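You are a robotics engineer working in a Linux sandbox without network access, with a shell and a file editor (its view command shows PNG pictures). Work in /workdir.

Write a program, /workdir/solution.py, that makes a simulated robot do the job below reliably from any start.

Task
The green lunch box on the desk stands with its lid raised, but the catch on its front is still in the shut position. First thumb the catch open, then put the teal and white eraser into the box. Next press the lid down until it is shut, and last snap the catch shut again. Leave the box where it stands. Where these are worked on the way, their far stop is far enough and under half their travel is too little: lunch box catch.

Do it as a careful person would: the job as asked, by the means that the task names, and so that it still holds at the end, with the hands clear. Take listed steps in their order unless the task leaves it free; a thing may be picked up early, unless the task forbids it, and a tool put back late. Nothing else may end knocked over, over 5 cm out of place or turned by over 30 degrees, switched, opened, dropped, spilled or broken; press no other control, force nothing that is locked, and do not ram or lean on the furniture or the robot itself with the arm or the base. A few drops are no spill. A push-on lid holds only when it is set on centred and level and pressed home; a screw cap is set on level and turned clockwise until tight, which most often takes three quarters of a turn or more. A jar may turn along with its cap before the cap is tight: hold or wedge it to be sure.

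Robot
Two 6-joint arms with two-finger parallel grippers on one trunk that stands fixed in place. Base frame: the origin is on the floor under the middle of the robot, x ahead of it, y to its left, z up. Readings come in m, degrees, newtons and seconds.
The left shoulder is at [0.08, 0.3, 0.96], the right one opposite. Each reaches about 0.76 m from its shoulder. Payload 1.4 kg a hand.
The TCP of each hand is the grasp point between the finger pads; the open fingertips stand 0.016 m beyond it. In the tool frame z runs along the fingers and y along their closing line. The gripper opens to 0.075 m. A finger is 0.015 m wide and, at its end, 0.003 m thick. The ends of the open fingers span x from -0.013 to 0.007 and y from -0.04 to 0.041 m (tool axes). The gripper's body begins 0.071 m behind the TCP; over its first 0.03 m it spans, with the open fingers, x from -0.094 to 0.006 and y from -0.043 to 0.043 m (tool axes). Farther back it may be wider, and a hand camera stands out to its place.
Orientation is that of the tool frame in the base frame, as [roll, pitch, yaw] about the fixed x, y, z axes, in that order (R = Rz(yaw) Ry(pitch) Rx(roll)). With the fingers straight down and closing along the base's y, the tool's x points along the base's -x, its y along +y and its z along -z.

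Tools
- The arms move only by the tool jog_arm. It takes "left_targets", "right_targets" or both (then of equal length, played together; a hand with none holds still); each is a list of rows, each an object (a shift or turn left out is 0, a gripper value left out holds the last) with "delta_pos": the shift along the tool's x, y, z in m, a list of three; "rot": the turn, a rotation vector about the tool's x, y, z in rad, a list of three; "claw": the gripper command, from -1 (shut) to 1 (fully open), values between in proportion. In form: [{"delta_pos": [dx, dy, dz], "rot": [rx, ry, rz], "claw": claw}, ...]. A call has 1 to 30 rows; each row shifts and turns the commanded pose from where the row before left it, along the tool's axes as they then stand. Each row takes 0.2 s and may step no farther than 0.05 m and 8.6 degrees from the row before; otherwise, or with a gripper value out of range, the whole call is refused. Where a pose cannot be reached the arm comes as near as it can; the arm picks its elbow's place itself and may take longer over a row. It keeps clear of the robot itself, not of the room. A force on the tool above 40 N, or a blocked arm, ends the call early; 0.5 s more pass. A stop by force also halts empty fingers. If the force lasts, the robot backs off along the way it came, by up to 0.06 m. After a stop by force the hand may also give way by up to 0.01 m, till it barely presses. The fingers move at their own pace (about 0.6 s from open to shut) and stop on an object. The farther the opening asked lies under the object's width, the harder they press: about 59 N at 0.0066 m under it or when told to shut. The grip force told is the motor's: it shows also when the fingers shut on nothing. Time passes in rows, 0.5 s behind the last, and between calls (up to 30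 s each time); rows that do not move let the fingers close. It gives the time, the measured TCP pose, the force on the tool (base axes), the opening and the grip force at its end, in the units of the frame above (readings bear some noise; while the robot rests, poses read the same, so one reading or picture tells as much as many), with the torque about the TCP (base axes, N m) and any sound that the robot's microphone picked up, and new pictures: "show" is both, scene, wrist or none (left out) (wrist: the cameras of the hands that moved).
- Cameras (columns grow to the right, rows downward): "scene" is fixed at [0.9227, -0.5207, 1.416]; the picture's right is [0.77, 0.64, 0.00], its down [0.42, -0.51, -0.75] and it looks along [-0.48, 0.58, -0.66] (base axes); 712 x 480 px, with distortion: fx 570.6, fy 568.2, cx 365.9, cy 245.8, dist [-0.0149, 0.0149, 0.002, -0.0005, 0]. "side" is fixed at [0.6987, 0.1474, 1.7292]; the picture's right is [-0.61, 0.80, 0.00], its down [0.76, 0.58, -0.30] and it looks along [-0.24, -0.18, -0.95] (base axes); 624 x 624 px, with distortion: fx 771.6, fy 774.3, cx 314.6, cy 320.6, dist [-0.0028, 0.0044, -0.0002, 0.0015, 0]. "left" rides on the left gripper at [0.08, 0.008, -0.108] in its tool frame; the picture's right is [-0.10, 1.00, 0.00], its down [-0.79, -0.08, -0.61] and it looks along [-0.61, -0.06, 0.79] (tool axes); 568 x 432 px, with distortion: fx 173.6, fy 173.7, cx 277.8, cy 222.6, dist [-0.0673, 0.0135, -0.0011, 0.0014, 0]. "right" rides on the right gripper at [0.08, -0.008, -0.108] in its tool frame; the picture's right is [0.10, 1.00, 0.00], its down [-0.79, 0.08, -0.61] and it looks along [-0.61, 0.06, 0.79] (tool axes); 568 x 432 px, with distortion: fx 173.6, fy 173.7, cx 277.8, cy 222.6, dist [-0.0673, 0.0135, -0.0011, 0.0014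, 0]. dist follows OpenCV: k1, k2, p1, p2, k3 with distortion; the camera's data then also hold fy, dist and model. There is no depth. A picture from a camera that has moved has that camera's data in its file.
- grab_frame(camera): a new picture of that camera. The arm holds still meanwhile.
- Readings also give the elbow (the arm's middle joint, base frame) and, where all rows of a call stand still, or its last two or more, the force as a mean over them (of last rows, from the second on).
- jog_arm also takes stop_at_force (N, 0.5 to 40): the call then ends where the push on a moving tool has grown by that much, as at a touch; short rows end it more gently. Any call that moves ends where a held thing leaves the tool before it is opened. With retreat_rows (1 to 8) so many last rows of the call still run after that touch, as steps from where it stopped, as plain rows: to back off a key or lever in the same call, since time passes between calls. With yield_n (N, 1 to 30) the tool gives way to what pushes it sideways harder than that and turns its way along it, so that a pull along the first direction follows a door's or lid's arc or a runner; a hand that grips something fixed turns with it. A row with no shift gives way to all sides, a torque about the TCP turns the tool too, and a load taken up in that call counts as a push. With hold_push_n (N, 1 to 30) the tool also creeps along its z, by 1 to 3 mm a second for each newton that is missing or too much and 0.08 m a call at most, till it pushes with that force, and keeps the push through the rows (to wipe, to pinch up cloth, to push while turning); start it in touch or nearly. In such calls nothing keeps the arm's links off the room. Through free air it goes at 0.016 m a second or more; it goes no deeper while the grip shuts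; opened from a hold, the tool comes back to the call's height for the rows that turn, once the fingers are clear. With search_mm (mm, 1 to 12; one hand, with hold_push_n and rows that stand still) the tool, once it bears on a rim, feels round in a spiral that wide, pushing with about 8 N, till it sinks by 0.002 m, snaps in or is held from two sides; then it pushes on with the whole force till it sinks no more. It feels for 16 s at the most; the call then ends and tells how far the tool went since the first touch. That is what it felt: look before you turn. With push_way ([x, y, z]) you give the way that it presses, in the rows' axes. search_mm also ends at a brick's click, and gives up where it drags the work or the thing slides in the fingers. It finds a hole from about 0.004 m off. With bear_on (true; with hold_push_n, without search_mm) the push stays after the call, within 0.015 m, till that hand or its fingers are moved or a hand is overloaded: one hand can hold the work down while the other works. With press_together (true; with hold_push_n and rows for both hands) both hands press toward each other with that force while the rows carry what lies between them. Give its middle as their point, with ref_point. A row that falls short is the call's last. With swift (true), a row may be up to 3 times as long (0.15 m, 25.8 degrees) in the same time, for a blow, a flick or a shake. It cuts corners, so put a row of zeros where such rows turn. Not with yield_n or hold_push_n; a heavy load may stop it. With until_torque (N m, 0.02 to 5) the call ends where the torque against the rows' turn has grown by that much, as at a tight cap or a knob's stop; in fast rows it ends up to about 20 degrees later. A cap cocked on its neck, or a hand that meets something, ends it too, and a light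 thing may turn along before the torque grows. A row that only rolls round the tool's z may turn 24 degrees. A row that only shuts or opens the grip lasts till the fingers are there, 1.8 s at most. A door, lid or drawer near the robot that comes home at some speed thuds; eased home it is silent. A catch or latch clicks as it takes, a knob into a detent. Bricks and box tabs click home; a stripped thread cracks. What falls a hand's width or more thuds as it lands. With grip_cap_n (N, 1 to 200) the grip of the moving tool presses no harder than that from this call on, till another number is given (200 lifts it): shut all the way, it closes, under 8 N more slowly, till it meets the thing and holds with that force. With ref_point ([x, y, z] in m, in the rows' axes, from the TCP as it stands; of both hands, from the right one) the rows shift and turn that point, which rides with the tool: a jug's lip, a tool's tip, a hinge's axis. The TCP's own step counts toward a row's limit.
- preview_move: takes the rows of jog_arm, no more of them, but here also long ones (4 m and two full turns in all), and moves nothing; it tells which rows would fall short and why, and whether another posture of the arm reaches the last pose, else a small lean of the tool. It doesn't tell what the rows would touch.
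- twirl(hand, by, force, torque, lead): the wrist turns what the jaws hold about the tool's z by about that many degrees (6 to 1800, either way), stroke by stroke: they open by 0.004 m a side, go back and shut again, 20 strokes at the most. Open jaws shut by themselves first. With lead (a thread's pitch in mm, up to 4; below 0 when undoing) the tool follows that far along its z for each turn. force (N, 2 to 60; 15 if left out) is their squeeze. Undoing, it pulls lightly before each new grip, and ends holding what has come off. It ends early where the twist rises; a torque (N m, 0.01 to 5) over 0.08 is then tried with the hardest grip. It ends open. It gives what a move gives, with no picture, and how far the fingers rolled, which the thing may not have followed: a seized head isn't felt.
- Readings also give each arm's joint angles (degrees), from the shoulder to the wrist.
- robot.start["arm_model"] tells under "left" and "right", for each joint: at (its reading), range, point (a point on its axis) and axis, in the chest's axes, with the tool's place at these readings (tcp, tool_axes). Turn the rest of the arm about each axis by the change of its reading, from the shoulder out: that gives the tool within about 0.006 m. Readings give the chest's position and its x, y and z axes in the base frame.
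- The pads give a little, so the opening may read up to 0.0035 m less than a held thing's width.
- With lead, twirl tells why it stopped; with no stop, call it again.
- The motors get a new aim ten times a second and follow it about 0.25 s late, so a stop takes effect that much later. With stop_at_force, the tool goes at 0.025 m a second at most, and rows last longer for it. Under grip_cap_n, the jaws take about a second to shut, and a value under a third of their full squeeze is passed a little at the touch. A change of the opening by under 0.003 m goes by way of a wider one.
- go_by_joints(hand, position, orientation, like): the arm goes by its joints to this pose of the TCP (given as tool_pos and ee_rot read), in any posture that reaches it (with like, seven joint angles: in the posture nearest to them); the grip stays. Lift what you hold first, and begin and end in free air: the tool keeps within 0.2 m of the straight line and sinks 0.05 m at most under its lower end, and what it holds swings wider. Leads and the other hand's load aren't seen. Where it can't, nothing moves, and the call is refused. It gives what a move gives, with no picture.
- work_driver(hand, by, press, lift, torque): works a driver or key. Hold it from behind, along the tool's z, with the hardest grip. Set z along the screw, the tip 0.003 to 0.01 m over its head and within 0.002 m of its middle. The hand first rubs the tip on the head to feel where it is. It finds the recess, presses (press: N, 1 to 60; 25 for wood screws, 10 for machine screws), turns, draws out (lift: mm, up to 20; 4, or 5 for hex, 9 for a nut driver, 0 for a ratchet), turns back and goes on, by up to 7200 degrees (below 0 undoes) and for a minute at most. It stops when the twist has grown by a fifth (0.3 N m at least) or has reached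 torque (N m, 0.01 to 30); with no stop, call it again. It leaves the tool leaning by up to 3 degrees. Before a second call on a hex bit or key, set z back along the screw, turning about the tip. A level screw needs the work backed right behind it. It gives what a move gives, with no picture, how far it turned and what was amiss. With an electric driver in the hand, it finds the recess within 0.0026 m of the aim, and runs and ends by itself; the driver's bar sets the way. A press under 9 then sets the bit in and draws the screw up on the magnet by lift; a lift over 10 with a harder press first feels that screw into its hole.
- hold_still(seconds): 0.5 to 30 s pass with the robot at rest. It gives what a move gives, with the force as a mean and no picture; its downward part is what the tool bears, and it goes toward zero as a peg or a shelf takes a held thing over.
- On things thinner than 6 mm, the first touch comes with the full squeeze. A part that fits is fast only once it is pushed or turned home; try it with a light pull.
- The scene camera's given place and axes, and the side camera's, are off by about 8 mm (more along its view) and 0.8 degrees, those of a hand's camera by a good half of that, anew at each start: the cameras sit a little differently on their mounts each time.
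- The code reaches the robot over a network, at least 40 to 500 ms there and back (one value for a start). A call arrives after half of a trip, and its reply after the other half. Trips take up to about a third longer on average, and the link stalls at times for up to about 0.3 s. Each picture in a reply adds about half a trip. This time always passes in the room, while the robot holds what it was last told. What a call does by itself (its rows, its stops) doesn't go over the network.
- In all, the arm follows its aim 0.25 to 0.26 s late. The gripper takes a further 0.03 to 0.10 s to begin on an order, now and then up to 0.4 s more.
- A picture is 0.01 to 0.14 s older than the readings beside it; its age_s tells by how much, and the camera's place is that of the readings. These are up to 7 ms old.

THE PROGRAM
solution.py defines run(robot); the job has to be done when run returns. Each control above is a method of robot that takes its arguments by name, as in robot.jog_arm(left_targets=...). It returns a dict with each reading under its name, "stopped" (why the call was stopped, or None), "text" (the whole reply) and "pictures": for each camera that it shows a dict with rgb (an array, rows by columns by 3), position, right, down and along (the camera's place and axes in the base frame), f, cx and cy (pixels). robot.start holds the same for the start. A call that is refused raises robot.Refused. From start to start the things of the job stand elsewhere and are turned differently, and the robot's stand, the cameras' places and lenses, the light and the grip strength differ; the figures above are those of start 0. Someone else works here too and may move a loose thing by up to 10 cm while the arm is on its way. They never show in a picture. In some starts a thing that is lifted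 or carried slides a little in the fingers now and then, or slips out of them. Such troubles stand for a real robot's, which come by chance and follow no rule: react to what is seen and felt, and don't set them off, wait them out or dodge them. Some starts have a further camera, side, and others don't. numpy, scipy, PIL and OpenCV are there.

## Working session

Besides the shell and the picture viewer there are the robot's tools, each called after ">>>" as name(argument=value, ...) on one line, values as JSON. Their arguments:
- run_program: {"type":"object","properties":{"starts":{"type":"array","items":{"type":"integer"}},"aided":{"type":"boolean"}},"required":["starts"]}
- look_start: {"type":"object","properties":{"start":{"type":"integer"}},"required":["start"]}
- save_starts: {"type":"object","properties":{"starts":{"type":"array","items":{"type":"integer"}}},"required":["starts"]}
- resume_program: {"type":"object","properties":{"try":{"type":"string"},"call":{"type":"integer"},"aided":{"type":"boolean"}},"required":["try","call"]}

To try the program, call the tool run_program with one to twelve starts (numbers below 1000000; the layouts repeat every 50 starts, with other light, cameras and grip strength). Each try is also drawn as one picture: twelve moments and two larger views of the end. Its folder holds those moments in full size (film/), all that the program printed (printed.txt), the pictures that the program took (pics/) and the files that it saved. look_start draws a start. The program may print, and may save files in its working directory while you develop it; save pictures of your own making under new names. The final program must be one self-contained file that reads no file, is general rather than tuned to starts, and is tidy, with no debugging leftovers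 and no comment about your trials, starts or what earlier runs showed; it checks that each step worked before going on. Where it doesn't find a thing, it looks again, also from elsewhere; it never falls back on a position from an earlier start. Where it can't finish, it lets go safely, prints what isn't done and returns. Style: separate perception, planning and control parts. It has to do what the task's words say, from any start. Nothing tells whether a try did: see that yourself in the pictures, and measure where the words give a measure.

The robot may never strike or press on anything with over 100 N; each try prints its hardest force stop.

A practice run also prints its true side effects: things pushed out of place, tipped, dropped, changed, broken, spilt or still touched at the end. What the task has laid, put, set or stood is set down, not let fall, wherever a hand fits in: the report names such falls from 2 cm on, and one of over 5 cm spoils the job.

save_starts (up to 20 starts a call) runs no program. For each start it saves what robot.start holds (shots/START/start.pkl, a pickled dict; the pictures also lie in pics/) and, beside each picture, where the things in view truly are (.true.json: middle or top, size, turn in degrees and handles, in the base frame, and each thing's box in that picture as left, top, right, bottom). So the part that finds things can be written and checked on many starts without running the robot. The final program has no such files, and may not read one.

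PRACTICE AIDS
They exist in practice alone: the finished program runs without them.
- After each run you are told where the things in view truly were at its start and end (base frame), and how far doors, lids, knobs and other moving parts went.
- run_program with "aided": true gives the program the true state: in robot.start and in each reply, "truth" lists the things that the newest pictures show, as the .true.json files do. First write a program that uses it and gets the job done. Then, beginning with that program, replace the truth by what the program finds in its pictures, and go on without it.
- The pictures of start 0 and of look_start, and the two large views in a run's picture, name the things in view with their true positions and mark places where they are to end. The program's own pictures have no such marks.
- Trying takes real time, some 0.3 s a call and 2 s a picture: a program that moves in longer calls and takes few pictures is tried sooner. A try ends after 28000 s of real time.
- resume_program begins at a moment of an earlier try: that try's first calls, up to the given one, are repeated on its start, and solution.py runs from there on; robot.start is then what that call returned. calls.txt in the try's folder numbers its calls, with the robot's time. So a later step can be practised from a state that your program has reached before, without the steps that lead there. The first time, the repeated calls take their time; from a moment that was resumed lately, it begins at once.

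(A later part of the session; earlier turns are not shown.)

```bash
cd /workdir && cat src/1_models.py src/2_perception.py
```

```text
"""Open the lunch box's catch, put the eraser in, shut the lid and snap the catch shut.

Lengths are in metres, angles in degrees and forces in newtons. The box frame has its
origin on the desk under the middle of the box, x toward the hinge, y left and z up.
"""
import contextlib
import functools
import itertools
from typing import NamedTuple

import cv2
import numpy as np
from scipy.ndimage import gaussian_filter1d, map_coordinates
from scipy.spatial.distance import cdist
from scipy.spatial.transform import Rotation

SIDES = ("left", "right")
UP = np.array([0.0, 0.0, 1.0])


class GiveUp(Exception):
    """The job cannot be carried on safely."""


# --------------------------------------------------------------------------------------
# Geometry
# --------------------------------------------------------------------------------------

def turn(vector):
    """Rotation matrix of a rotation vector in radians."""
    return cv2.Rodrigues(np.array(vector, float))[0]


def turn_vector(matrix):
    return Rotation.from_matrix(matrix).as_rotvec()


def squared(matrix):
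    """The rotation nearest to a matrix of rounded axes."""
    return Rotation.from_matrix(matrix).as_matrix()


def about_y(angle):
    return turn([0.0, np.radians(angle), 0.0])


def about_z(angle):
    return turn([0.0, 0.0, np.radians(angle)])


def aim(azimuth, tilt, roll=0.0):
    """Tool axes with the fingers leaning by tilt from straight down toward azimuth."""
    return about_z(azimuth) @ about_y(180.0 - tilt) @ about_z(roll)


def unit(vectors):
    return vectors / (np.linalg.norm(vectors, axis=-1, keepdims=True) + 1e-12)


def millimetres(*values):
    return np.array(values, float) / 1000.0


class Pose:
    """A rigid placement: origin p and axes R."""

    def __init__(self, p, R):
        self.p, self.R = np.array(p, float), R

    @classmethod
    def putting(cls, point, target, R):
        """The pose with axes R that puts its own point at target."""
        return cls(target - R @ point, R)

    def __matmul__(self, other):
        return Pose(self.out(other.p), self.R @ other.R)

    def out(self, points):
        return np.asarray(points) @ self.R.T + self.p

    def into(self, points):
        return (points - self.p) @ self.R

    def inverse(self):
        return Pose(-self.p @ self.R, self.R.T)

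    def shifted(self, shift):
        return Pose(self.p + shift, self.R)

    def nudged(self, change):
        """Shifted by change[:3] and turned about its origin by change[3:] radians."""
        return Pose(self.p + change[:3], turn(change[3:]) @ self.R)

    def toward(self, other, share):
        swing = turn(share * turn_vector(other.R @ self.R.T))
        return Pose(self.p + share * (other.p - self.p), swing @ self.R)

    def gap(self, other):
        """Distance and angle to another pose."""
        angle = np.linalg.norm(turn_vector(other.R @ self.R.T))
        return np.linalg.norm(other.p - self.p), np.degrees(angle)


def cuboid(low, high):
    return np.array(list(itertools.product(*zip(low, high))), float)


def rounded_ring(half_x, half_y, radius, z):
    """Points along a level rectangle with round corners."""
    points = []
    for quarter, (sx, sy) in enumerate([(1, 1), (-1, 1), (-1, -1), (1, -1)]):
        for angle in np.radians(90 * quarter + np.linspace(0, 90, 7)):
            points.append([sx * (half_x - radius) + radius * np.cos(angle),
                           sy * (half_y - radius) + radius * np.sin(angle), z])
    return np.array(points)


# --------------------------------------------------------------------------------------
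# Models of the things and of the robot
# --------------------------------------------------------------------------------------

DESK_HEIGHT = 0.76
FLOOR, RIM, LID_TOP = millimetres(2.5, 43, 74)
HINGE, PIVOT = millimetres(71, 0, 44), millimetres(-72, 0, 30)
LID_TRAVEL, CATCH_TRAVEL = 105.0, 80.0
BODY = np.vstack([rounded_ring(69, 105, 25, 43), rounded_ring(62.9, 98.9, 24, 6),
                  rounded_ring(60, 96, 20, 0)]) / 1000
LID_PARTS = [np.vstack([rounded_ring(68.5, 105, 25, 45.2), rounded_ring(65.6, 102, 22, 68.2),
                        rounded_ring(58, 94.4, 19, 73.8)]) / 1000 - millimetres(1.2, 0, 0),
             cuboid((-75.3, -32.7, 47.2), (-66, 32.7, 52.2)) / 1000]
CATCH_PARTS = [cuboid((-78, -15.8, 28), (-76, 15.8, 59.4)) / 1000,
               cuboid((-85.8, -15.8, 57.4), (-71.2, 15.8, 59.4)) / 1000]

ERASER_LENGTH, ERASER_WIDTH, ERASER_HEIGHT = millimetres(62, 22, 12)
SLEEVE_FROM, SLEEVE_TO = millimetres(-30.5, 9.5)

FULL_OPENING = 0.075
TIP = millimetres(1, 0, 15)
FINGER_EDGES = [(millimetres(-3.8, -0.5, 14.8), millimetres(-44.6, 1.7, -28), 14),
                (millimetres(6, 2.7, 13.8), millimetres(5.8, 7.5, -12.1), 6),
                (millimetres(5.8, 7.5, -12.1), millimetres(7, 24.4, -55.2), 10)]


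def lid_pose(angle):
    return Pose.putting(HINGE, HINGE, about_y(angle))


def catch_pose(angle):
    return Pose.putting(PIVOT, PIVOT, about_y(-angle))


def box_solids(lid, catch):
    """Corners of the convex parts of the box, in the box frame."""
    lid, catch = lid_pose(lid), catch_pose(catch)
    return [BODY] + [lid.out(p) for p in LID_PARTS] + [catch.out(p) for p in CATCH_PARTS]


def beads(first, last, count):
    """Spheres (x, y, z, radius) strung between two that are given in millimetres."""
    return np.linspace(first, last, count) / 1000


FINGER = np.vstack([beads((3, 1.5, 14, 2), (2, 4, -12, 4), 6),
                    beads((1, 5, -18, 5), (-4, 12, -58, 12), 5),
                    beads((-3, 1.5, 14, 2), (-43, 3, -28, 3), 8),
                    beads((-46, 5, -35, 5), (-72, 12, -60, 12), 4),
                    beads((-15, 5, -18, 5), (-40, 12, -58, 12), 4)])
PALM = np.vstack([beads((x, -41, z, 9), (x, 41, z, 9), 6) for x in (-89, 1) for z in (-73, -97)]
                 + [beads((-68, y, -84, 17), (-20, y, -84, 17), 3) for y in (-33, 33)])
WRIST = np.vstack([millimetres(-84, 0, -115, 22), beads((-44, 0, -125, 34), (-44, 0, -230, 50), 4)])
CAMERA_STALK = np.vstack([beads((-10, 0, -120, 8), (70, 0, -118, 8), 6),
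                          millimetres(87, 0, -117, 20)])


def finger_spheres(opening):
    finger = FINGER + [0, opening / 2, 0, 0]
    return [finger, finger * [1, -1, 1, 1]]


def placed(pose, spheres):
    return np.c_[pose.out(spheres[:, :3]), spheres[:, 3]]


class Chain:
    """Kinematics of one arm: a swivel, three parallel hinges, a wrist yaw and a roll."""

    JOINTS = [0, 1, 3, 4, 5, 6]

    def __init__(self, start, side):
        model = start["arm_model"][side]
        chest = Pose(start["chest position"], np.array(start["chest axes"]).T)
        self.side = side
        self.zero = np.array(model["at"])[self.JOINTS]
        self.limits = np.array(model["range"])[self.JOINTS]
        self.axes = unit(np.array(model["axis"])[self.JOINTS] @ chest.R.T)
        self.points = chest.out(np.array(model["point"])[self.JOINTS])
        self.tool = chest @ Pose(model["tcp"], squared(np.array(model["tool_axes"]).T))

        hinge, yaw, roll = self.axes[[1, 4, 5]]
        self.wrist = self.points[5] + roll * ((self.points[4] - self.points[5]) @ roll)
        self.plane = squared(np.array([yaw, hinge, np.cross(yaw, hinge)]).T)
        self.yaw_offset = np.arcsin(-roll @ hinge)
        self.roll_axes = self.tool.R.T @ self.plane @ turn([self.yaw_offset, 0, 0])

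    def frames(self, q):
        """The tool's pose, and each joint's axis with a point on it."""
        R, p, axes, points = np.eye(3), np.zeros(3), [], []
        for axis, point, angle in zip(self.axes, self.points, np.radians(q - self.zero)):
            axes.append(R @ axis)
            points.append(R @ point + p)
            R = R @ turn(axis * angle)
            p = points[-1] - R @ point
        return Pose(p, R) @ self.tool, np.array(axes), np.array(points)

    def forward(self, q):
        return self.frames(q)[0]

    def inverse(self, pose):
        """Joint angles for a pose; out of reach, the elbow comes out straight."""
        base, wrist = self.points[0], pose.out(self.tool.into(self.wrist))
        swivel = np.radians(self.azimuth(wrist) - self.azimuth(self.wrist))
        unswivel = turn([0, 0, -swivel])
        M = self.plane.T @ unswivel @ pose.R @ self.roll_axes
        pitch, roll = np.arctan2(M[0, 2], M[2, 2]), np.arctan2(M[1, 0], M[1, 1])
        yaw = np.arcsin(np.clip(-M[1, 2], -1, 1)) - self.yaw_offset

        points = np.vstack([self.points[1:4], self.wrist, unswivel @ (wrist - base) + base])
        shoulder, elbow, cuff, rest, goal = points @ self.plane @ [1j, 0, 1]
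        upper, fore = elbow - shoulder, cuff - elbow
        span = goal - (rest - cuff) * np.exp(1j * pitch) - shoulder
        cosine = (abs(span) ** 2 - abs(upper) ** 2 - abs(fore) ** 2) / (2 * abs(upper * fore))
        bend = np.arccos(np.clip(cosine, -1, 1)) - np.angle(fore / upper)
        lean = np.angle(span / (upper + fore * np.exp(1j * bend)))
        return self.zero + np.degrees([swivel * self.axes[0, 2], lean, bend,
                                       pitch - lean - bend, yaw, roll])

    def spare(self, q):
        """How far each joint is from its nearer limit."""
        return np.minimum(q - self.limits[:, 0], self.limits[:, 1] - q)

    def tip_levers(self, q):
        """Joint torques per newton at the fingertips."""
        tool, axes, points = self.frames(q)
        return np.cross(axes, tool.out(TIP) - points)

    def link_spheres(self, q):
        """Spheres along the upper arm, the forearm and the motor that stands off the wrist."""
        tool, axes, points = self.frames(q)
        wrist = tool.out(self.tool.into(self.wrist))
        ends = [points[1:3], points[2:4], (wrist, wrist + 0.07 * axes[4])]
        share = np.arange(6)[:, None] / 5
        return [np.c_[a + share * (b - a), np.full(6, 0.038)] for a, b in ends]

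    def azimuth(self, point):
        """Bearing of a point from the arm's base."""
        x, y = point[:2] - self.points[0, :2]
        return np.degrees(np.arctan2(y, x))

    def read_tool(self, reading):
        axes = Rotation.from_euler("xyz", reading[self.side + "_ee_rot"], degrees=True)
        return Pose(reading[self.side + "_tool_pos"], axes.as_matrix())

    def read_joints(self, reading):
        return self.inverse(self.read_tool(reading))


# --------------------------------------------------------------------------------------
# Perception
# --------------------------------------------------------------------------------------

def tint(rgb, colour):
    """How green or teal each pixel is: in grey levels, and relative to its brightness."""
    r, g, b = np.moveaxis(rgb.astype(np.float32), -1, 0)
    if colour == "green":
        strength = g - np.maximum(r, b)
    else:
        strength = g - r - 1.5 * np.maximum(0, np.abs(b - g) - 0.15 * g)
    return strength, strength / (g + 15)


class View:
    """One picture with its lens, its stated pose and the arms' readings."""

    def __init__(self, name, picture, joints, openings):
        self.name, self.joints, self.openings = name, joints, openings
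        self.rgb = picture["rgb"]
        axes = np.array([picture["right"], picture["down"], picture["along"]]).T
        self.stated = Pose(picture["position"], squared(axes))
        self.focal = np.array([picture["f"], picture.get("fy", picture["f"])])
        self.centre = np.array([picture["cx"], picture["cy"]])
        self.distortion = np.array(picture.get("dist", np.zeros(5)), float)
        self.tints = {colour: tint(self.rgb, colour) for colour in ("green", "teal")}
        self.free = np.ones(self.rgb.shape[:2], bool)

    def project(self, camera, points):
        """Pixels of points; those beside or behind the camera land outside the picture."""
        local = camera.into(points)
        depth = np.maximum(local[:, 2], np.hypot(local[:, 0], local[:, 1]) / 3.0 + 1e-6)
        x, y = local[:, 0] / depth, local[:, 1] / depth
        k1, k2, p1, p2, k3 = self.distortion
        r = x * x + y * y
        gain = 1 + r * (k1 + r * (k2 + r * k3))
        bent = np.c_[x * gain + 2 * p1 * x * y + p2 * (r + 2 * x * x),
                     y * gain + 2 * p2 * x * y + p1 * (r + 2 * y * y)]
        return bent * self.focal + self.centre

    def paint(self, camera, solids):
        """Mask of the pixels that convex solids cover."""
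        mask = np.zeros(self.free.shape, np.uint8)
        for corners in solids:
            if camera.into(corners)[:, 2].max() > 0.01:
                pixels = np.round(16 * self.project(camera, corners)).astype(np.int32)
                cv2.fillConvexPoly(mask, cv2.convexHull(pixels), 1, shift=4)
        return mask.view(bool)

    def shows(self, pixels):
        """Which pixels lie in the picture and are not covered by the robot."""
        return map_coordinates(self.free, pixels.T[::-1], order=0)


def cross_sections(image, pixels, normals, offsets):
    at = pixels[:, None] + offsets[None, :, None] * normals[:, None]
    return map_coordinates(image, [at[..., 1], at[..., 0]], order=1, cval=np.nan)


def normals_of(pixels, further):
    along = unit(further - pixels)
    return np.c_[along[:, 1], -along[:, 0]]


def peak_offsets(slope, score, offsets):
    """Sub-pixel place of the slope's peak where each row scores best, and that score."""
    rows, best = np.arange(len(slope)), np.clip(score.argmax(1), 1, len(offsets) - 2)
    a, b, c = slope[rows, best - 1], slope[rows, best], slope[rows, best + 1]
    share = np.clip(0.5 * (a - c) / np.minimum(a - 2 * b + c, -1e-6), -1, 1)
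    return offsets[best] + share * (offsets[1] - offsets[0]), score[rows, best]


def robust_step(residuals, x, prior, covariance, free, noise, outlier):
    """One Gauss-Newton step on x[free] under a Gaussian prior: state, covariance, rest."""
    r, spread = residuals(x), np.sqrt(np.diag(covariance))
    J = np.zeros((len(r), len(x)))
    for k in free:
        J[:, k] = (residuals(x + 0.01 * spread[k] * np.eye(len(x))[k]) - r) / 0.01
    information = np.linalg.inv(covariance / np.outer(spread, spread))
    step = np.zeros(len(x))
    for _ in range(5):
        weight = 1 / (1 + ((r + J @ step) / outlier) ** 2) / noise ** 2
        after = np.linalg.inv(J.T @ (J * weight[:, None]) + information)
        step = -after @ (J.T @ (weight * r) + information @ ((x - prior) / spread))
    return x + step * spread, after * np.outer(spread, spread), r + J @ step


class Outline:
    """Points along the silhouette of a union of convex solids, as a camera sees it."""

    SPACING = 4.0

    def __init__(self, view, camera, solids):
        samples, fences = [], []
        for corners in solids:
            rays = unit(corners - camera.p)
            ahead = unit(rays.mean(0))
            down = unit(np.cross(ahead, camera.R[:, 0]))
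            flat = rays @ np.array([np.cross(down, ahead), down, ahead]).T
            flat = flat[:, :2] / np.maximum(flat[:, 2:], 0.02)
            first = cv2.convexHull(flat.astype(np.float32), returnPoints=False).ravel()
< truncated lines 368-451 >
... 0]
    covariance = np.diag([0.005] * 3 + [0.005] * 3) ** 2
    offsets = np.arange(-5, 5.01, 0.5)
    for _ in range(5):
        marks = []
        for k in range(len(views)):
            pixels, normals, slope, own = finger_slopes(k, stated.nudged(x), offsets)
            found, score = peak_offsets(slope, own * np.exp(-0.5 * (offsets / 2.5) ** 2),
                                        offsets)
            marks.append((pixels + found[:, None] * normals, normals, score > 0.04))

        def residuals(x):
            return np.concatenate(
                [((view.project(stated.nudged(x), at) - edges) * normals).sum(1)[good]
                 for view, at, (edges, normals, good) in zip(views, points, marks)])

        x = robust_step(residuals, x, np.zeros(6), covariance, range(6), 1.0, 0.7)[0]
    return stated.nudged(x)


class Sighting(NamedTuple):
    """A place where a view shows something like the eraser."""

    score: float
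    place: np.ndarray
    yaw: float
    view: View


def sightings_near(sightings, place):
    return [seen for seen in sightings if np.linalg.norm((seen.place - place)[:2]) < 0.04]


def support(sightings):
    return sum(seen.score for seen in sightings)


class World:
    """A joint Gaussian estimate of the box, the eraser and the arms' and cameras' errors."""

    BOX, LID, CATCH, ERASER = [0, 1, 2, 3], 4, 5, [6, 7, 8]
    ERRORS = {"left": list(range(9, 18)), "right": list(range(18, 27)),
              "scene": list(range(27, 33)), "side": list(range(33, 39))}
    ARM_SPREAD = [0.7, 0.7, 0.7, 2.0, 2.0, 2.0, 0.003, 0.003, 0.003]
    CAMERA_SPREAD = [0.008, 0.008, 0.008, 0.012, 0.012, 0.012]

    def __init__(self, chains):
        self.chains, self.mounts = chains, {}
        self.x = np.zeros(39)
        self.x[2], self.x[self.LID] = DESK_HEIGHT, 75.0
        self.P = np.diag([0.05, 0.05, 0.004, 20, 10, 10, 0.05, 0.05, 20]
                         + 2 * self.ARM_SPREAD + 2 * self.CAMERA_SPREAD) ** 2

    @property
    def lid(self):
        return self.x[self.LID]

    @property
    def catch(self):
        return self.x[self.CATCH]

    @property
    def desk(self):
        return self.x[2]

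    @property
    def box_yaw(self):
        return self.x[3]

    def box(self, x=None):
        x = self.x if x is None else x
        return Pose(x[:3], about_z(x[3]))

    def eraser(self, x=None):
        x = self.x if x is None else x
        return Pose([x[6], x[7], x[2]], about_z(x[8]))

    def tool(self, side, q, x=None):
        """Where a tool truly is when its joints read q."""
        error = (self.x if x is None else x)[self.ERRORS[side]]
        return self.chains[side].forward(q + error[:6]).shifted(error[6:])

    def joints_for(self, side, pose):
        """The joint readings at which a tool truly has a pose."""
        error = self.x[self.ERRORS[side]]
        return self.chains[side].inverse(pose.shifted(-error[6:])) - error[:6]

    def camera(self, view, x=None):
        x = self.x if x is None else x
        if view.name in SIDES:
            return self.tool(view.name, view.joints[view.name], x) @ self.mounts[view.name]
        return view.stated.nudged(x[self.ERRORS[view.name]])

    def in_box(self, points):
        """Whether points lie over the floor of the box."""
        return np.all(np.abs(self.box().into(points)[..., :2]) < (0.062, 0.098), axis=-1)

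    def saved(self):
        return self.x.copy(), self.P.copy()

    def restore(self, saved):
        self.x, self.P = saved[0].copy(), saved[1].copy()

    def forget(self, index, spread):
        self.P[index, :] = self.P[:, index] = 0.0
        self.loosen(index, spread)

    def loosen(self, index, spread):
        self.P[index, index] += np.square(spread)

    def arm_moved(self, side, change):
        travel = np.abs(change)
        self.loosen(self.ERRORS[side], np.r_[0.05 + 0.01 * travel,
                                             np.full(3, 2e-4 + 1e-5 * travel.sum())])

    def box_touched(self):
        self.loosen(self.BOX, [0.004, 0.004, 0.0, 2.0])

    def mask_robot(self, view):
        """Mark the pixels in which an arm may hide the things."""
        parts, rim = [], np.vstack([np.eye(3), -np.eye(3)])
        for side in SIDES:
            tool = self.tool(side, view.joints[side])
            hand = finger_spheres(view.openings[side]) + [PALM, WRIST[1:3]]
            if side != view.name:
                hand += [WRIST, CAMERA_STALK]
                parts += self.chains[side].link_spheres(view.joints[side])
            parts += [placed(tool, spheres) for spheres in hand]
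        solids = [(part[:, None, :3] + (part[:, None, 3:] + 0.002) * rim).reshape(-1, 3)
                  for part in parts]
        view.free = ~view.paint(self.camera(view), solids)

    def box_shape(self, x, eye=None):
        box = self.box(x)
        return [box.out(corners) for corners in box_solids(x[self.LID], x[self.CATCH])]

    def sleeve_shape(self, x, eye):
        """The faces of the eraser's teal sleeve that are turned toward an eye."""
        half, top = ERASER_WIDTH / 2, ERASER_HEIGHT
        faces = [cuboid((SLEEVE_FROM, -half, top), (SLEEVE_TO, half, top))]
        across = self.eraser().into(eye)[1]
        if abs(across) > ERASER_WIDTH:
            y = np.sign(across) * half
            faces.append(cuboid((SLEEVE_FROM, y, 0), (SLEEVE_TO, y, top)))
        return [self.eraser(x).out(face) for face in faces]

    def fit(self, views, shape, colour, free, reaches):
        """Pull the estimate onto the colour's edges; tells if the outlines then fit."""
        prior, covariance = self.x.copy(), self.P
        free = sorted(set(free).union(*(self.ERRORS[view.name] for view in views)))
        eyes = [self.camera(view).p for view in views]
        for reach in reaches:
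            outlines = []
            for view, eye in zip(views, eyes):
                camera, solids = self.camera(view), shape(self.x, eye)
                outlines.append(Outline(view, camera, solids))
                outlines[-1].match(view, camera, solids, colour, reach)

            def misses(x):
                return [outline.misses(view, self.camera(view, x), shape(x, eye))
                        for outline, view, eye in zip(outlines, views, eyes)]

            self.x, self.P, _ = robust_step(
                lambda x: np.concatenate(misses(x)), self.x, prior, covariance, free,
                max(1.0, reach / 3), 0.25 * reach)
        hits = np.array([np.sum(np.abs(miss) < 1.5) for miss in misses(self.x)])
        counts = np.array([outline.count for outline in outlines])
        close = np.array([view.name in SIDES for view in views]) & (counts >= 60)
        return (counts.sum() >= 10 and hits.sum() > 0.45 * counts.sum()
                and np.all(hits[close] > 0.35 * counts[close]))

    def green_cover(self, views):
        """A function of the state that scores how well the box covers the green areas."""
        maps = []
        for view in views:
            camera = self.camera(view)
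            area = (np.linalg.norm(camera.p - self.box().p) / view.focal[0]) ** 2
            worth = np.where(view.tints["green"][1] > 0.1, area, -0.7 * area) * view.free
            maps.append((view, camera, worth))
        return lambda x: sum(worth[view.paint(camera, self.box_shape(x))].sum()
                             for view, camera, worth in maps)

    def scan(self, cover, index, values, least_gain=0.0):
        """Set one number of the state to the value that covers best, if that is a gain."""
        trials = np.repeat(self.x[None], len(values), axis=0)
        trials[:, index] = values
        best = max(trials, key=cover)
        if cover(best) > cover(self.x) + least_gain:
            self.x = best

    def track_box(self, views, catch=False):
        """Update the estimate of a box that is about where it was; tells if it fits.

        A hand camera may show too little of the lid to tell that it has swung, and the
        catch is small and easily hidden, so it is only looked at on request.
        """
        before, overview = self.saved(), any(view.name not in SIDES for view in views)
        self.loosen(self.BOX + [self.LID], [0.001, 0.001, 0.0, 0.3, 8.0 if overview else 1.0])
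        loose = self.P
        for view in views:
            self.mask_robot(view)
        if overview:
            self.scan(self.green_cover(views), self.LID, np.linspace(0, LID_TRAVEL, 15), 3e-4)
        free = self.BOX + [self.LID]
        fits = self.fit(views, self.box_shape, "green", free, (25, 18, 12, 8, 5, 3, 3, 2))
        if catch:
            self.scan(self.green_cover(views), self.CATCH, np.linspace(0, CATCH_TRAVEL, 17))
            self.P = loose
            self.loosen(self.CATCH, 10.0)
            fits = self.fit(views, self.box_shape, "green", free + [self.CATCH], (4, 3, 2))
        self.x[self.LID] = np.clip(self.lid, 0, LID_TRAVEL)
        self.x[self.CATCH] = np.clip(self.catch, 0, CATCH_TRAVEL)
        self.forget(self.CATCH, 1.0)
        if not fits:
            self.restore(before)
        return fits

    def desk_grid(self, height, pitch):
        """Points of the work area on a level above the desk, as rows of a map."""
        x, y = np.meshgrid(np.arange(0.28, 0.82, pitch), np.arange(-0.55, 0.55, pitch),
                           indexing="ij")
        return np.dstack([x, y, np.full(x.shape, self.desk + height)])

    def from_above(self, view, grid, image, outside=0):
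        """An image laid out on a level grid of points."""
        pixels = view.project(self.camera(view), grid.reshape(-1, 3)).astype(np.float32)
        return cv2.remap(image.astype(np.float32), pixels.reshape(*grid.shape[:2], 2), None,
                         cv2.INTER_LINEAR, borderValue=float(outside))

    def find_box(self, views):
        """Search the whole work area for the box; tells if it was found."""
        before = self.saved()
        grid, votes = self.desk_grid(0.06, 0.01), 0.0
        for view in views:
            self.mask_robot(view)
            votes += self.from_above(view, grid, view.tints["green"][1] > 0.1)
        votes = cv2.GaussianBlur(votes, (0, 0), 5)
        for _ in range(3):
            cell = np.unravel_index(votes.argmax(), votes.shape)
            votes[np.linalg.norm(grid - grid[cell], axis=2) < 0.1] = 0
            self.x[[0, 1, 3]] = *grid[cell][:2], 0.0
            cover = self.green_cover(views)
            for size in (0.02, 0.01, 0.005):
                steps = size * np.arange(-4, 5)
                for index, scale in ((0, 1), (1, 1), (3, 500), (0, 1), (1, 1)):
                    self.scan(cover, index, self.x[index] + scale * steps)
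                self.scan(cover, self.LID, np.linspace(0, LID_TRAVEL, 15))
            self.loosen(self.BOX, [0.02, 0.02, 0.0, 10.0])
            if self.track_box(views, catch=True):
                return True
            self.restore(before)
        return False

    def open_to_view(self, view, grid):
        """Which points of a low grid neither the robot nor the box hides from a view."""
        self.mask_robot(view)
        camera, (body, *upper) = self.camera(view), self.box_shape(self.x)
        mouth = body[body[:, 2] > self.desk + RIM - 0.001]

        def covered(solids):
            return self.from_above(view, grid, view.paint(camera, solids)) > 0.5

        hidden = covered(upper) | np.where(self.in_box(grid), ~covered([mouth]), covered([body]))
        hidden = cv2.dilate(np.uint8(hidden), np.ones((5, 5), np.uint8)) > 0
        return (self.from_above(view, grid, view.free) > 0.5) & ~hidden

    def eraser_sightings(self, view):
        """The places where a view shows a teal sleeve with a white end."""
        pitch = 0.002
        grid = self.desk_grid(0.8 * ERASER_HEIGHT, pitch)
        teal, light = np.clip(view.tints["teal"][1], -0.15, 0.35), np.log(view.rgb.min(2) + 20.0)
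        teal, light = (self.from_above(view, grid, image, np.median(image))
                       for image in (teal, light))
        _, patches, stats, _ = cv2.connectedComponentsWithStats(np.uint8(teal > 0.18))
        too_large = (patches > 0) & (stats[patches, cv2.CC_STAT_AREA] * pitch ** 2 > 0.003)
        free = self.open_to_view(view, grid)
        teal[too_large | ~free] = 0

        def mean(image, region):
            return cv2.filter2D(image, -1, (region / region.sum()).astype(np.float32))

        span = pitch * np.arange(-24, 25)
        patch = np.dstack(np.meshgrid(span, span, indexing="ij"))
        best, best_yaw = np.zeros(free.shape), np.zeros(free.shape)
        for yaw in range(0, 360, 15):
            along, across = np.moveaxis(patch @ about_z(yaw)[:2, :2], -1, 0)
            beyond = np.maximum(np.abs(along) - ERASER_LENGTH / 2,
                                np.abs(across) - ERASER_WIDTH / 2)
            sleeve = (beyond < 0) & (along < SLEEVE_TO)
            end = (beyond < -0.002) & (along > SLEEVE_TO + 0.002)
            around = (beyond > 0.004) & (beyond < 0.014)
            colour = mean(teal, sleeve) - np.maximum(mean(teal, around), mean(teal, end))
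            white = mean(light, end) - 0.5 * (mean(light, sleeve) + mean(light, around))
            score = free * np.maximum(colour, 0) * np.clip(0.3 + 2 * white, 0, 1.5)
            best_yaw[score > best] = yaw
            best = np.maximum(best, score)
        sightings = []
        while best.max() > 0.1 and len(sightings) < 3:
            cell = np.unravel_index(best.argmax(), best.shape)
            sightings.append(Sighting(best[cell], grid[cell], best_yaw[cell], view))
            best[np.linalg.norm(grid - grid[cell], axis=2) < 0.05] = 0
        return sightings

    def track_eraser(self, view, place):
        """Look for the eraser close to a place; tells if it is there."""
        return self.adopt(sightings_near(self.eraser_sightings(view), place))

    def find_eraser(self, views):
        """Search the whole work area for the eraser; tells if it was found."""
        sightings = [sighting for view in views for sighting in self.eraser_sightings(view)]
        groups = [sightings_near(sightings, sighting.place) for sighting in sightings]
        group = max(groups, key=support, default=[])
        return support(group) > 0.3 and self.adopt(group)

    def adopt(self, sightings):
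        """Take the eraser's place from sightings that are plain or fit the sleeve's edges."""
        before, sightings = self.saved(), sorted(sightings, key=lambda seen: -seen.score)

        def place(sighting):
            self.x[self.ERASER] = *sighting.place[:2], sighting.yaw
            self.forget(self.ERASER, [0.01, 0.01, 15.0])

        for sighting in sightings:
            place(sighting)
            if self.fit([sighting.view], self.sleeve_shape, "teal", self.ERASER, (8, 5, 4, 3, 2)):
                return True
            self.restore(before)
        plain = support(sightings) > 0.25
        if plain:
            place(sightings[0])
        return plain
```

```bash
cd /workdir && sed -n 88,190p src/2_perception.py
```

```text
class Outline:
    """Points along the silhouette of a union of convex solids, as a camera sees it."""

    SPACING = 4.0

    def __init__(self, view, camera, solids):
        samples, fences = [], []
        for corners in solids:
            rays = unit(corners - camera.p)
            ahead = unit(rays.mean(0))
            down = unit(np.cross(ahead, camera.R[:, 0]))
            flat = rays @ np.array([np.cross(down, ahead), down, ahead]).T
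            flat = flat[:, :2] / np.maximum(flat[:, 2:], 0.02)
            first = cv2.convexHull(flat.astype(np.float32), returnPoints=False).ravel()
            second = np.roll(first, -1)
            fence = np.cross(rays[first], rays[second])
            length = np.r_[0, np.cumsum(np.linalg.norm(fence, axis=1) * view.focal[0])]
            at = np.arange(self.SPACING / 2, length[-1], self.SPACING)
            k = np.searchsorted(length, at) - 1
            samples.append((first[k], second[k], (at - length[k]) / np.diff(length)[k]))
            fences.append(unit(fence))
        starts = np.cumsum([0] + [len(corners) for corners in solids])
        self.first = np.concatenate([s[0] + n for s, n in zip(samples, starts)])
        self.second = np.concatenate([s[1] + n for s, n in zip(samples, starts)])
        self.share = np.concatenate([s[2] for s in samples])
        owner = np.repeat(np.arange(len(solids)), [len(s[0]) for s in samples])
        points = self.points(solids)
        keep, rays = view.shows(view.project(camera, points)), unit(points - camera.p)
        for k, fence in enumerate(fences):
            keep &= (owner == k) | ((rays @ fence.T).min(1) < -1.0 / view.focal[0])
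        self.keep(keep)
        self.count = keep.sum()

    def keep(self, chosen):
        self.first, self.second = self.first[chosen], self.second[chosen]
        self.share = self.share[chosen]

    def points(self, solids, further=0.0):
        corners, share = np.vstack(solids), self.share[:, None] + further
        return corners[self.first] * (1 - share) + corners[self.second] * share

    def match(self, view, camera, solids, colour, reach):
        """Keep the points that have the colour's edge within reach, and note the edges."""
        pixels = view.project(camera, self.points(solids))
        normals = normals_of(pixels, view.project(camera, self.points(solids, 0.01)))
        offsets = np.arange(-reach - 3, reach + 3.01, 0.5)
        strength, relative = (cross_sections(image, pixels, normals, offsets)
                              for image in view.tints[colour])
        slope = -gaussian_filter1d(np.nan_to_num(strength), 1.5, axis=1, order=1)[:, 6:-6]
        inside, outside, offsets = relative[:, :-12], relative[:, 12:], offsets[6:-6]
        level = 0.1 if colour == "green" else 0.16
        border = (inside > level) & (outside < level) & (inside - outside > 0.1)
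        score = border * slope * np.exp(-0.5 * (offsets / reach) ** 2)
        found, score = peak_offsets(slope, score, offsets)
        edges = pixels + found[:, None] * normals
        good = (score > 0.7) & view.shows(edges)
        self.keep(good)
        self.edges, self.normals = edges[good], normals[good]

    def misses(self, view, camera, solids):
        pixels = view.project(camera, self.points(solids))
        return ((pixels - self.edges) * self.normals).sum(1)


def finger_edge_points(opening, further=0.0):
    points = np.vstack([a + (b - a) * (np.linspace(0.08, 0.92, count)[:, None] + further)
                        for a, b, count in FINGER_EDGES]) + [0, opening / 2, 0]
    return np.vstack([points, points * [1, -1, 1]])


def calibrate_mount(views, stated):
    """A hand camera's pose in its tool frame, from its fingers at several openings."""
    points = [finger_edge_points(view.openings[view.name]) for view in views]
    images = [np.sqrt(view.rgb.astype(np.float32) + 5) for view in views]

    def finger_slopes(k, camera, offsets):
        view = views[k]
        pixels = view.project(camera, points[k])
        further = finger_edge_points(view.openings[view.name], 0.01)
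        normals = normals_of(pixels, view.project(camera, further))
        slopes = np.nan_to_num(np.linalg.norm(
            [[gaussian_filter1d(cross_sections(image[..., c], pixels, normals, offsets),
                                1.5, axis=1, order=1) for c in range(3)]
             for image in images], axis=1))
        background = np.median(np.delete(slopes, k, axis=0), axis=0)
        return pixels, normals, slopes[k], np.maximum(slopes[k] - background, 0)

    offsets = np.arange(-45, 45.01, 0.5)
    grid = np.array(list(itertools.product(np.arange(-0.016, 0.0161, 0.001), repeat=3)))
    score = np.zeros(len(grid))
    for k, view in enumerate(views):
        pixels, normals, _, own = finger_slopes(k, stated, offsets)
        rates = np.array([((view.project(stated.shifted(shift), points[k]) - pixels)
                           * normals).sum(1) / 0.001 for shift in 0.001 * np.eye(3)])
        index = np.clip(np.round(2 * (grid @ rates - offsets[0])), 0, len(offsets) - 1)
        score += (own / (own + 0.15))[np.arange(len(own)), index.astype(int)].mean(1)

    x = np.r_[grid[score.argmax()], 0, 0, 0]
    covariance = np.diag([0.005] * 3 + [0.005] * 3) ** 2
    offsets = np.arange(-5, 5.01, 0.5)
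    for _ in range(5):
        marks = []
        for k in range(len(views)):
```

```bash
cd /workdir && cat src/3_planning.py
```

```text
# --------------------------------------------------------------------------------------
# Planning
# --------------------------------------------------------------------------------------

def wall_distance(points, low, high, inset):
    """Distance to the thin, round-cornered wall of the box or the lid."""
    corner = np.abs(points[:, :2]) - (0.044, 0.080)
    outward = (np.linalg.norm(np.maximum(corner, 0), axis=1)
               + np.minimum(corner.max(1), 0) - 0.025)
    share = np.clip((points[:, 2] - low) / (high - low), 0, 1)
    across = np.abs(outward + inset[0] + share * (inset[1] - inset[0])) - 0.0015
    beyond = np.maximum(low - points[:, 2], points[:, 2] - high)
    return np.hypot(np.maximum(across, 0), np.maximum(beyond, 0))


def block_distance(points, low, high):
    return np.linalg.norm(points - np.clip(points, low, high), axis=1)


def separation(first, second):
    """Least room between two sets of spheres."""
    return (cdist(first[:, :3], second[:, :3]) - first[:, 3:] - second[:, 3]).min()


def resting(point, R, opening=0.0):
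    """The pose with axes R whose lower fingertip rests on a level face at a point."""
    height = 0.001 + 0.005 * abs(R[2, 0]) + (0.002 + opening / 2) * abs(R[2, 1])
    return Pose.putting(TIP, point + height * UP, R)


def outward_sign(side):
    return 1 if side == "left" else -1


def other_side(side):
    return SIDES[side == "left"]


class Stop:
    """A tool pose to be passed, with the state of the hand and the lid at that moment.

    The first `touching` metres of the fingers are meant to meet the box.
    """

    def __init__(self, pose=None, opening=0.0, touching=0.0, lid=None, load=np.zeros((0, 4))):
        self.pose, self.opening, self.touching = pose, opening, touching
        self.lid, self.load = lid, load


class Plan:
    """Named stops of one arm in the frame of a thing, and what they cost."""

    def __init__(self, side, cost, grip=None, **stops):
        self.side, self.cost, self.grip, self.stops = side, cost, grip, stops
        self.joints = None

    def __getitem__(self, name):
        return self.stops[name].pose


class Grip(NamedTuple):
    """How a hand holds the eraser: its tilt when that lies level, and across which side."""

    side: str
    tilt: float
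    lengthwise: bool

    def load(self):
        """Spheres of the eraser in the tool frame once the fingers have squared it."""
        level = aim(0, self.tilt)
        half = 0.022 * level[1 if self.lengthwise else 0]
        middle = TIP + 0.002 * level[2]
        return np.c_[np.linspace(middle - half, middle + half, 5), np.full(5, 0.012)]

    def release_opening(self):
        return FULL_OPENING if self.lengthwise else ERASER_WIDTH + 0.016


class Planner:
    """Chooses postures and routes that the arms reach and that keep them clear."""

    HOOK = millimetres(-70.5, 0, 59.4)
    LID_RIM = millimetres(-69.7, 0, 45.2)
    LID_BACK = millimetres((-75.3, 0, 52.2), (-66.8, 0, 68.2), (-59.1, 0, 73.8))
    SEARCH_PLACES = millimetres((0, 0, 0), (-30, 190, 0), (90, 200, 0), (-30, 330, 0),
                                (-140, 60, 0), (-140, -60, 0), (-30, -190, 0))
    TIPPING_GAP = 0.05
    CARRY_HEIGHT = 0.062
    LEAST_SPARE = np.array([6, 6, 22, 6, 15, 6])
    EASY_SPARE = np.array([20, 20, 50, 20, 35, 20])

    def __init__(self, world):
        self.world = world

    def arm_spheres(self, side, q, stop):
        hand = np.vstack(finger_spheres(stop.opening) + [PALM, WRIST, CAMERA_STALK, stop.load])
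        return np.vstack([placed(self.world.tool(side, q), hand)]
                         + self.world.chains[side].link_spheres(q))

    def clearance(self, side, q, stop, other=None):
        """Least room between an arm and the desk, the box and the other arm's spheres."""
        world = self.world
        spheres, tool = self.arm_spheres(side, q, stop), world.tool(side, q)
        behind_tip = np.maximum(TIP[2] - tool.into(spheres[:, :3])[:, 2], 0)
        local, radii = world.box().into(spheres[:, :3]), spheres[:, 3]
        in_lid = lid_pose(world.lid if stop.lid is None else stop.lid).into(local)
        in_catch = catch_pose(world.catch).into(local)
        box = np.min([wall_distance(local, 0.0, RIM, (0.0085, 0.0015)),
                      wall_distance(in_lid, 0.045, LID_TOP, (0.0015, 0.005)),
                      block_distance(in_lid, (-0.062, -0.096, 0.071), (0.06, 0.096, LID_TOP)),
                      block_distance(in_lid, LID_PARTS[1][0], LID_PARTS[1][-1]),
                      block_distance(in_catch, CATCH_PARTS[0][0], CATCH_PARTS[0][-1]),
                      block_distance(in_catch, CATCH_PARTS[1][0], CATCH_PARTS[1][-1])], axis=0)
        room = min((box - radii)[behind_tip >= stop.touching].min(),
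                   (local[:, 2] - radii)[behind_tip > 0.05].min())
        return room if other is None else min(room, separation(spheres, other) - 0.01)

    def rate(self, plan, frame):
        """Solve a plan's stops and add to its cost for strain and for tight places."""
        stops, plan.joints, spare = list(plan.stops.values()), [], np.inf
        for stop in stops:
            plan.joints.append(self.world.joints_for(plan.side, frame @ stop.pose))
            spare = np.minimum(spare, self.world.chains[plan.side].spare(plan.joints[-1]))
            if np.any(spare < self.LEAST_SPARE):
                return False
        checks = list(zip(plan.joints, stops))[::-1]
        for a, b, first, second in zip(plan.joints, plan.joints[1:], stops, stops[1:]):
            count = 1 + int(np.linalg.norm(second.pose.p - first.pose.p) / 0.022)
            stop = max(first, second, key=lambda stop: stop.touching)
            checks += [(a + (b - a) * k / count, stop) for k in range(1, count)]
        room = np.inf
        for q, stop in checks:
            room = min(room, self.clearance(plan.side, q, stop))
            if room < 0.002:
                return False
        plan.cost += np.sum((np.maximum(self.EASY_SPARE - spare, 0) / 15) ** 2)
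        plan.cost += (max(0.016 - room, 0) / 0.006) ** 2
        return True

    def best(self, plans, frame, count=1):
        """The cheapest feasible plans."""
        chosen = []
        for plan in sorted(plans, key=lambda plan: plan.cost):
            if len(chosen) >= count and plan.cost >= chosen[-1].cost:
                break
            if self.rate(plan, frame):
                chosen = sorted(chosen + [plan], key=lambda plan: plan.cost)[:count]
        return chosen

    def best_pair(self, holds, works):
        """The cheapest plans to hold and to work that keep out of each other's way."""
        box, working = self.world.box(), {}
        for side in SIDES:
            working[side] = [
                (plan, np.vstack([self.arm_spheres(side, q, Stop()) for q in plan.joints[::2]]))
                for plan in self.best(works(side), box, count=20)]
        least, chosen = np.inf, None
        for hold in sorted(itertools.chain(*map(holds, SIDES)), key=lambda plan: plan.cost):
            partners = working[other_side(hold.side)]
            if partners and hold.cost + partners[0][0].cost < least and self.rate(hold, box):
                spheres = self.arm_spheres(hold.side, hold.joints[-1], Stop())
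                for work, swept in partners:
                    if hold.cost + work.cost >= least:
                        break
                    room = separation(spheres, swept)
                    cost = hold.cost + work.cost + (max(0.035 - room, 0) / 0.01) ** 2
                    if room > 0.01 and cost < least:
                        least, chosen = cost, (hold, work)
        if chosen is None:
            raise GiveUp("the two hands cannot both reach the box")
        return chosen

    def bearing(self, side, point):
        """The heading, in the box frame, along which an arm reaches a point of that frame."""
        world = self.world
        return world.chains[side].azimuth(world.box().out(point)) - world.box_yaw

    def presses(self, side, places, height):
        """Ways to bear down with the shut fingertips on a level face of the box."""
        sign, on_lid = outward_sign(side), height > RIM
        for x, y in places:
            point = np.array([x, sign * y, height])
            bearing = self.bearing(side, point)
            for swing, tilt, roll in itertools.product((-15, 0, 15, 30), range(20, 61, 10),
                                                       (0, -45, 45, -90, 90)):
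                R = aim(bearing - sign * swing, tilt, roll)
                press, lid = resting(point, R), 0.0 if on_lid else None
                rise = (max(RIM - height, 0) + 0.03) * UP - 0.025 * R[:, 2]
                cost = (swing / 25) ** 2 + (tilt / 40) ** 2 + (roll / 120) ** 2 + (y / 0.08) ** 2
                yield Plan(side, cost, above=Stop(press.shifted(rise), lid=lid),
                           near=Stop(press.shifted(0.015 * UP), lid=lid),
                           press=Stop(press, touching=0.035 * on_lid, lid=lid))

    def floor_holds(self, side):
        places = itertools.product((-0.025, -0.01, 0.01), (0.025, 0.045, 0.065))
        return self.presses(side, places, FLOOR)

    def lid_holds(self, side):
        return self.presses(side, itertools.product((-0.035, -0.015), (0.03, 0.06)), LID_TOP)

    def catch_openings(self, side):
        """Ways to hook the shut fingers behind the catch and lay it over."""
        plate = catch_pose(CATCH_TRAVEL).out(millimetres(-76, 0, 51))
        for heading, tilt in itertools.product(range(-40, 41, 10), range(15, 61, 5)):
            R = aim(heading, tilt)
            hook = Pose.putting(millimetres(6, 0, 2), self.HOOK, R)
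            flat = Pose.putting(TIP, plate, R)
            cost = (heading / 18) ** 2 + ((tilt - 20) / 25) ** 2
            yield Plan(side, cost,
                       above=Stop(hook.shifted(millimetres(0, 0, 45))),
                       behind=Stop(hook.shifted(millimetres(7, 0, 4)), touching=0.04),
                       hook=Stop(hook, touching=0.04),
                       over=Stop(flat.shifted(millimetres(0, 0, 16)), touching=0.06),
                       flat=Stop(flat, touching=0.06))

    def catch_closings(self, side):
        """Ways to wedge the shut fingers under the catch, raise it and push it home."""
        path = dict(before=(-130, 26), low=(-118, 11), under=(-95, 11), rising=(-96, 30),
                    upright=(-91, 43), home=(-80, 50))
        for heading, tilt, roll in itertools.product(range(-30, 31, 10), range(35, 61, 5),
                                                     (-90, 90)):
            R = aim(heading, tilt, roll)
            cost = (heading / 15) ** 2 + ((tilt - 52) / 12) ** 2
            yield Plan(side, cost, **{
                name: Stop(Pose.putting(TIP, millimetres(x, 0, z), R), touching=0.05, lid=0.0)
                for name, (x, z) in path.items()})

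    def behind_lid(self, R, angle, corner, gap):
        """The pose whose upper finger passes by a gap over a corner of the lid's front."""
        along, upper = R[:, 2], R[:, 1] * np.sign(R[2, 1])
        point = lid_pose(angle).out(self.LID_BACK[corner])
        return Pose.putting(TIP, point + 0.017 * along + (gap - self.TIPPING_GAP / 2) * upper, R)

    def under_lid(self, R, angle, depth):
        """The pose whose lower finger carries the lid's rim, so far behind its tip."""
        along, upper = R[:, 2], R[:, 1] * np.sign(R[2, 1])
        rim = lid_pose(angle).out(self.LID_RIM)
        return Pose.putting(TIP, rim + depth * along + FULL_OPENING / 2 * upper, R)

    def lid_closings(self, side, bite):
        """Ways to straddle the lid's edge, tip it forward and lower it on one finger."""
        start, gap = self.world.lid, self.TIPPING_GAP
        for heading, first, last, roll in itertools.product(
                range(-20, 21, 10), range(30, 81, 5), (50, 58, 66), (-90, 90)):
            def axes(angle):
                return aim(heading, np.interp(angle, (10, start), (last, first)), roll)

            R = axes(start)
            corner = np.argmax(lid_pose(start).out(self.LID_BACK) @ (R[:, 1] * np.sign(R[2, 1])))
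            around = self.behind_lid(R, start, corner, 0.012)
            stops = dict(before=Stop(around.shifted(-0.07 * R[:, 2]), gap),
                         around=Stop(around, gap))
            for angle in np.arange(start, 52, -7):
                pose = self.behind_lid(axes(angle), angle, corner, -bite)
                stops[f"tip {angle:.0f}"] = Stop(pose, gap, 0.085, angle)
            for angle, depth in ((40, 35), (30, 28), (20, 22), (12, 16), (6, 11)):
                pose = self.under_lid(axes(angle), angle, depth / 1000)
                stops[f"lower {angle}"] = Stop(pose, FULL_OPENING, 0.085, angle)
            stops["out"] = Stop(pose.shifted(millimetres(-25, 0, 5)), FULL_OPENING, 0.085, 0.0)
            cost = (heading / 10) ** 2 + ((first - 40) / 15) ** 2 + ((last - 56) / 12) ** 2
            yield Plan(side, cost, **stops)

    def grasps(self, eraser):
        """Ways to take the eraser across its width or its length, in its own frame."""
        yaw = np.degrees(np.arctan2(eraser.R[1, 0], eraser.R[0, 0]))
        for side, swing, tilt in itertools.product(SIDES, range(-70, 71, 5), range(0, 71, 5)):
            heading = self.world.chains[side].azimuth(eraser.p) - yaw + swing
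            skew = abs((heading + 90) % 180 - 90)
            lengthwise = skew > 45
            skew = 90 - skew if lengthwise else skew
            if skew <= (8 if lengthwise else 40):
                opening = FULL_OPENING if lengthwise else 0.045 + 0.0005 * skew
                past_middle = 0.004 * np.sin(np.radians(tilt)) * about_z(heading)[:, 0]
                pose = resting(past_middle, aim(heading, tilt))
                cost = ((skew / 12) ** 2 + (swing / 40) ** 2 + ((tilt - 20) / 25) ** 2
                        + 3 * lengthwise)
                yield Plan(side, cost, Grip(side, tilt, lengthwise),
                           above=Stop(pose.shifted(self.CARRY_HEIGHT * UP), opening),
                           down=Stop(pose, opening))

    def puts(self, grip, places, leans):
        """Ways to set the held eraser down at places of the box frame."""
        load, opening = grip.load(), grip.release_opening()
        for point, cost in places:
            bearing = self.bearing(grip.side, point)
            for swing, (pitch, roll) in itertools.product((-30, -15, 0, 15, 30), leans):
                R = aim(bearing + swing, grip.tilt + pitch, roll)
                pose = resting(point + 0.0004 * abs(pitch) * UP, R, opening)
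                awkward = (swing / 40) ** 2 + (pitch / 8) ** 2 + (roll / 12) ** 2
                yield Plan(grip.side, cost + awkward, grip,
                           above=Stop(pose.shifted(self.CARRY_HEIGHT * UP), opening, load=load),
                           down=Stop(pose, opening, load=load))

    def put_in_box(self, grip):
        """The best way to set the held eraser on the floor of the box, or None."""
        places = [(np.array([x, y, FLOOR]), (x / 0.04) ** 2 + (y / 0.1) ** 2)
                  for x in (-0.02, 0.0, 0.018) for y in (-0.04, -0.02, 0.0, 0.02, 0.04, 0.055)]
        leans = [(pitch, 0) for pitch in (-20, -10, 0, 5, 10, 20)]
        return next(iter(self.best(self.puts(grip, places, leans), self.world.box())), None)

    def transfer(self, eraser, put_in_box):
        """The cheapest grasp that has a put to follow, with their cost, or None."""
        least, chosen = np.inf, None
        for grasp in sorted(self.grasps(eraser), key=lambda plan: plan.cost):
            if grasp.cost < least and self.rate(grasp, eraser) and grasp.cost < least:
                put = put_in_box(grasp.grip)
                if put and grasp.cost + put.cost < least:
                    least, chosen = grasp.cost + put.cost, grasp
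        return chosen and (least, chosen)

    def put_on_desk(self, grip, put_in_box):
        """The best way to leave the eraser beside the box for a better grasp, or None."""
        box, options = self.world.box(), []
        places = [(box.into(box.p + (x, outward_sign(grip.side) * y, 0)), 0.0)
                  for x in (-0.025, 0.0) for y in (0.18, 0.22)]
        for put in self.best(self.puts(grip, places, [(0, 0)]), box, count=20):
            tool = box @ put["down"]
            yaw = np.degrees(np.arctan2(tool.R[1, 1], tool.R[0, 1])) + 90 * (not grip.lengthwise)
            lying = Pose([*tool.out(TIP)[:2], self.world.desk], about_z(yaw))
            onward = self.transfer(lying, put_in_box)
            if onward:
                put.cost += onward[0]
                options.append(put)
        return min(options, key=lambda put: put.cost, default=None)

    def grasp(self, put_in_box):
        """The best grasp of the eraser, if need be one for setting it down on the way."""
        eraser = self.world.eraser()
        direct = self.transfer(eraser, put_in_box)
        if direct:
            return direct[1]
        for grasp in self.best(self.grasps(eraser), eraser, count=4):
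            if self.put_on_desk(grasp.grip, put_in_box):
                return grasp
        raise GiveUp("the eraser is out of reach")

    def route(self, side, start, goal, stop, other):
        """Joint waypoints from start to goal that keep clear, by a detour if need be."""
        world = self.world
        first, last = world.tool(side, start), world.tool(side, goal)
        back, outward = -world.box().R[:, 0], np.array([0, outward_sign(side), 0])
        middle = Pose((first.p + last.p) / 2, world.tool(side, (start + goal) / 2).R)
        detours = [[middle]] if len(stop.load) else [[]]
        for lift, retreat, aside in ((0.02, 0, 0), (0, 0.05, 0), (0.04, 0, 0), (0.04, 0.06, 0),
                                     (0, 0.1, 0.04), (0.08, 0.08, 0.06), (0.14, 0.1, 0.05)):
            shift = lift * UP + retreat * back + aside * outward
            ends = [first.shifted(shift), last.shifted(shift)]
            detours += [[middle.shifted(shift)], ends[:1], ends[1:], ends]
        wanted = min(0.013 if len(stop.load) else 0.025,
                     *(self.clearance(side, q, stop, other) - 0.002 for q in (start, goal)))
        lowest = min(first.p[2], last.p[2]) - 0.01
        best_room, best_path = min(wanted - 0.005, 0.0), None
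        for detour in detours:
            path = [start] + [world.joints_for(side, pose) for pose in detour] + [goal]
            if any(np.any(world.chains[side].spare(q) < self.LEAST_SPARE) for q in path[1:-1]):
                continue
            room = np.inf
            for q in np.vstack([np.linspace(a, b, 2 + int(np.abs(b - a).max() / 2.5))
                                for a, b in zip(path, path[1:])]):
                room = min(room, self.clearance(side, q, stop, other),
                           wanted + world.tool(side, q).p[2] - lowest)
                if room <= best_room:
                    break
            if room >= wanted:
                return path[1:]
            if room > best_room:
                best_room, best_path = room, path[1:]
        if best_path is None:
            raise GiveUp(f"the {side} arm finds no clear route")
        return best_path

    def way_out(self, side, q, stop):
        """The end of a straight move that takes a hand away from whatever is near it."""
        world, tool = self.world, self.world.tool(side, q)
        back = -world.box().R[:, 0]

        def room(shift):
            path = [world.joints_for(side, tool.shifted(share * shift))
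                    for share in np.linspace(0.15, 1, 7)]
            if world.chains[side].spare(path[-1]).min() < 3:
                return -np.inf
            rooms = [self.clearance(side, q, stop) for q in path]
            return min(rooms) + 0.2 * min(rooms[-1], 0.03)

        shifts = [0.065 * UP, 0.065 * UP + 0.02 * back, -0.08 * tool.R[:, 2],
                  0.04 * UP + 0.05 * back, 0.01 * UP + 0.06 * back]
        return tool.shifted(max(shifts, key=room))

    def rest(self, side, height=0.17, inward=5):
        """The joint angles at which an arm waits, clear of the work."""
        sign = outward_sign(side)
        pose = Pose([0.33, sign * 0.36, self.world.desk + height], aim(-sign * inward, 10))
        return self.world.joints_for(side, pose)

    def lookout(self, point):
        """A pose of either hand from which its camera sees a point of the desk, or None."""
        plans = []
        for side, swing, tilt, beyond, height in itertools.product(
                SIDES, (0, -25, 25), (10, 20, 30, 40), (0.0, -0.04, -0.08), (0.1, 0.15)):
            heading = self.world.chains[side].azimuth(point) + swing
            tip = point + height * UP + beyond * about_z(heading)[:, 0]
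            cost = (swing / 25) ** 2 + (tilt / 25) ** 2 + (beyond / 0.06) ** 2 + 10 * height
            pose = Pose.putting(TIP, tip, aim(heading, tilt))
            plans.append(Plan(side, cost, look=Stop(pose, FULL_OPENING)))
        return next(iter(self.best(plans, Pose(np.zeros(3), np.eye(3)))), None)
```

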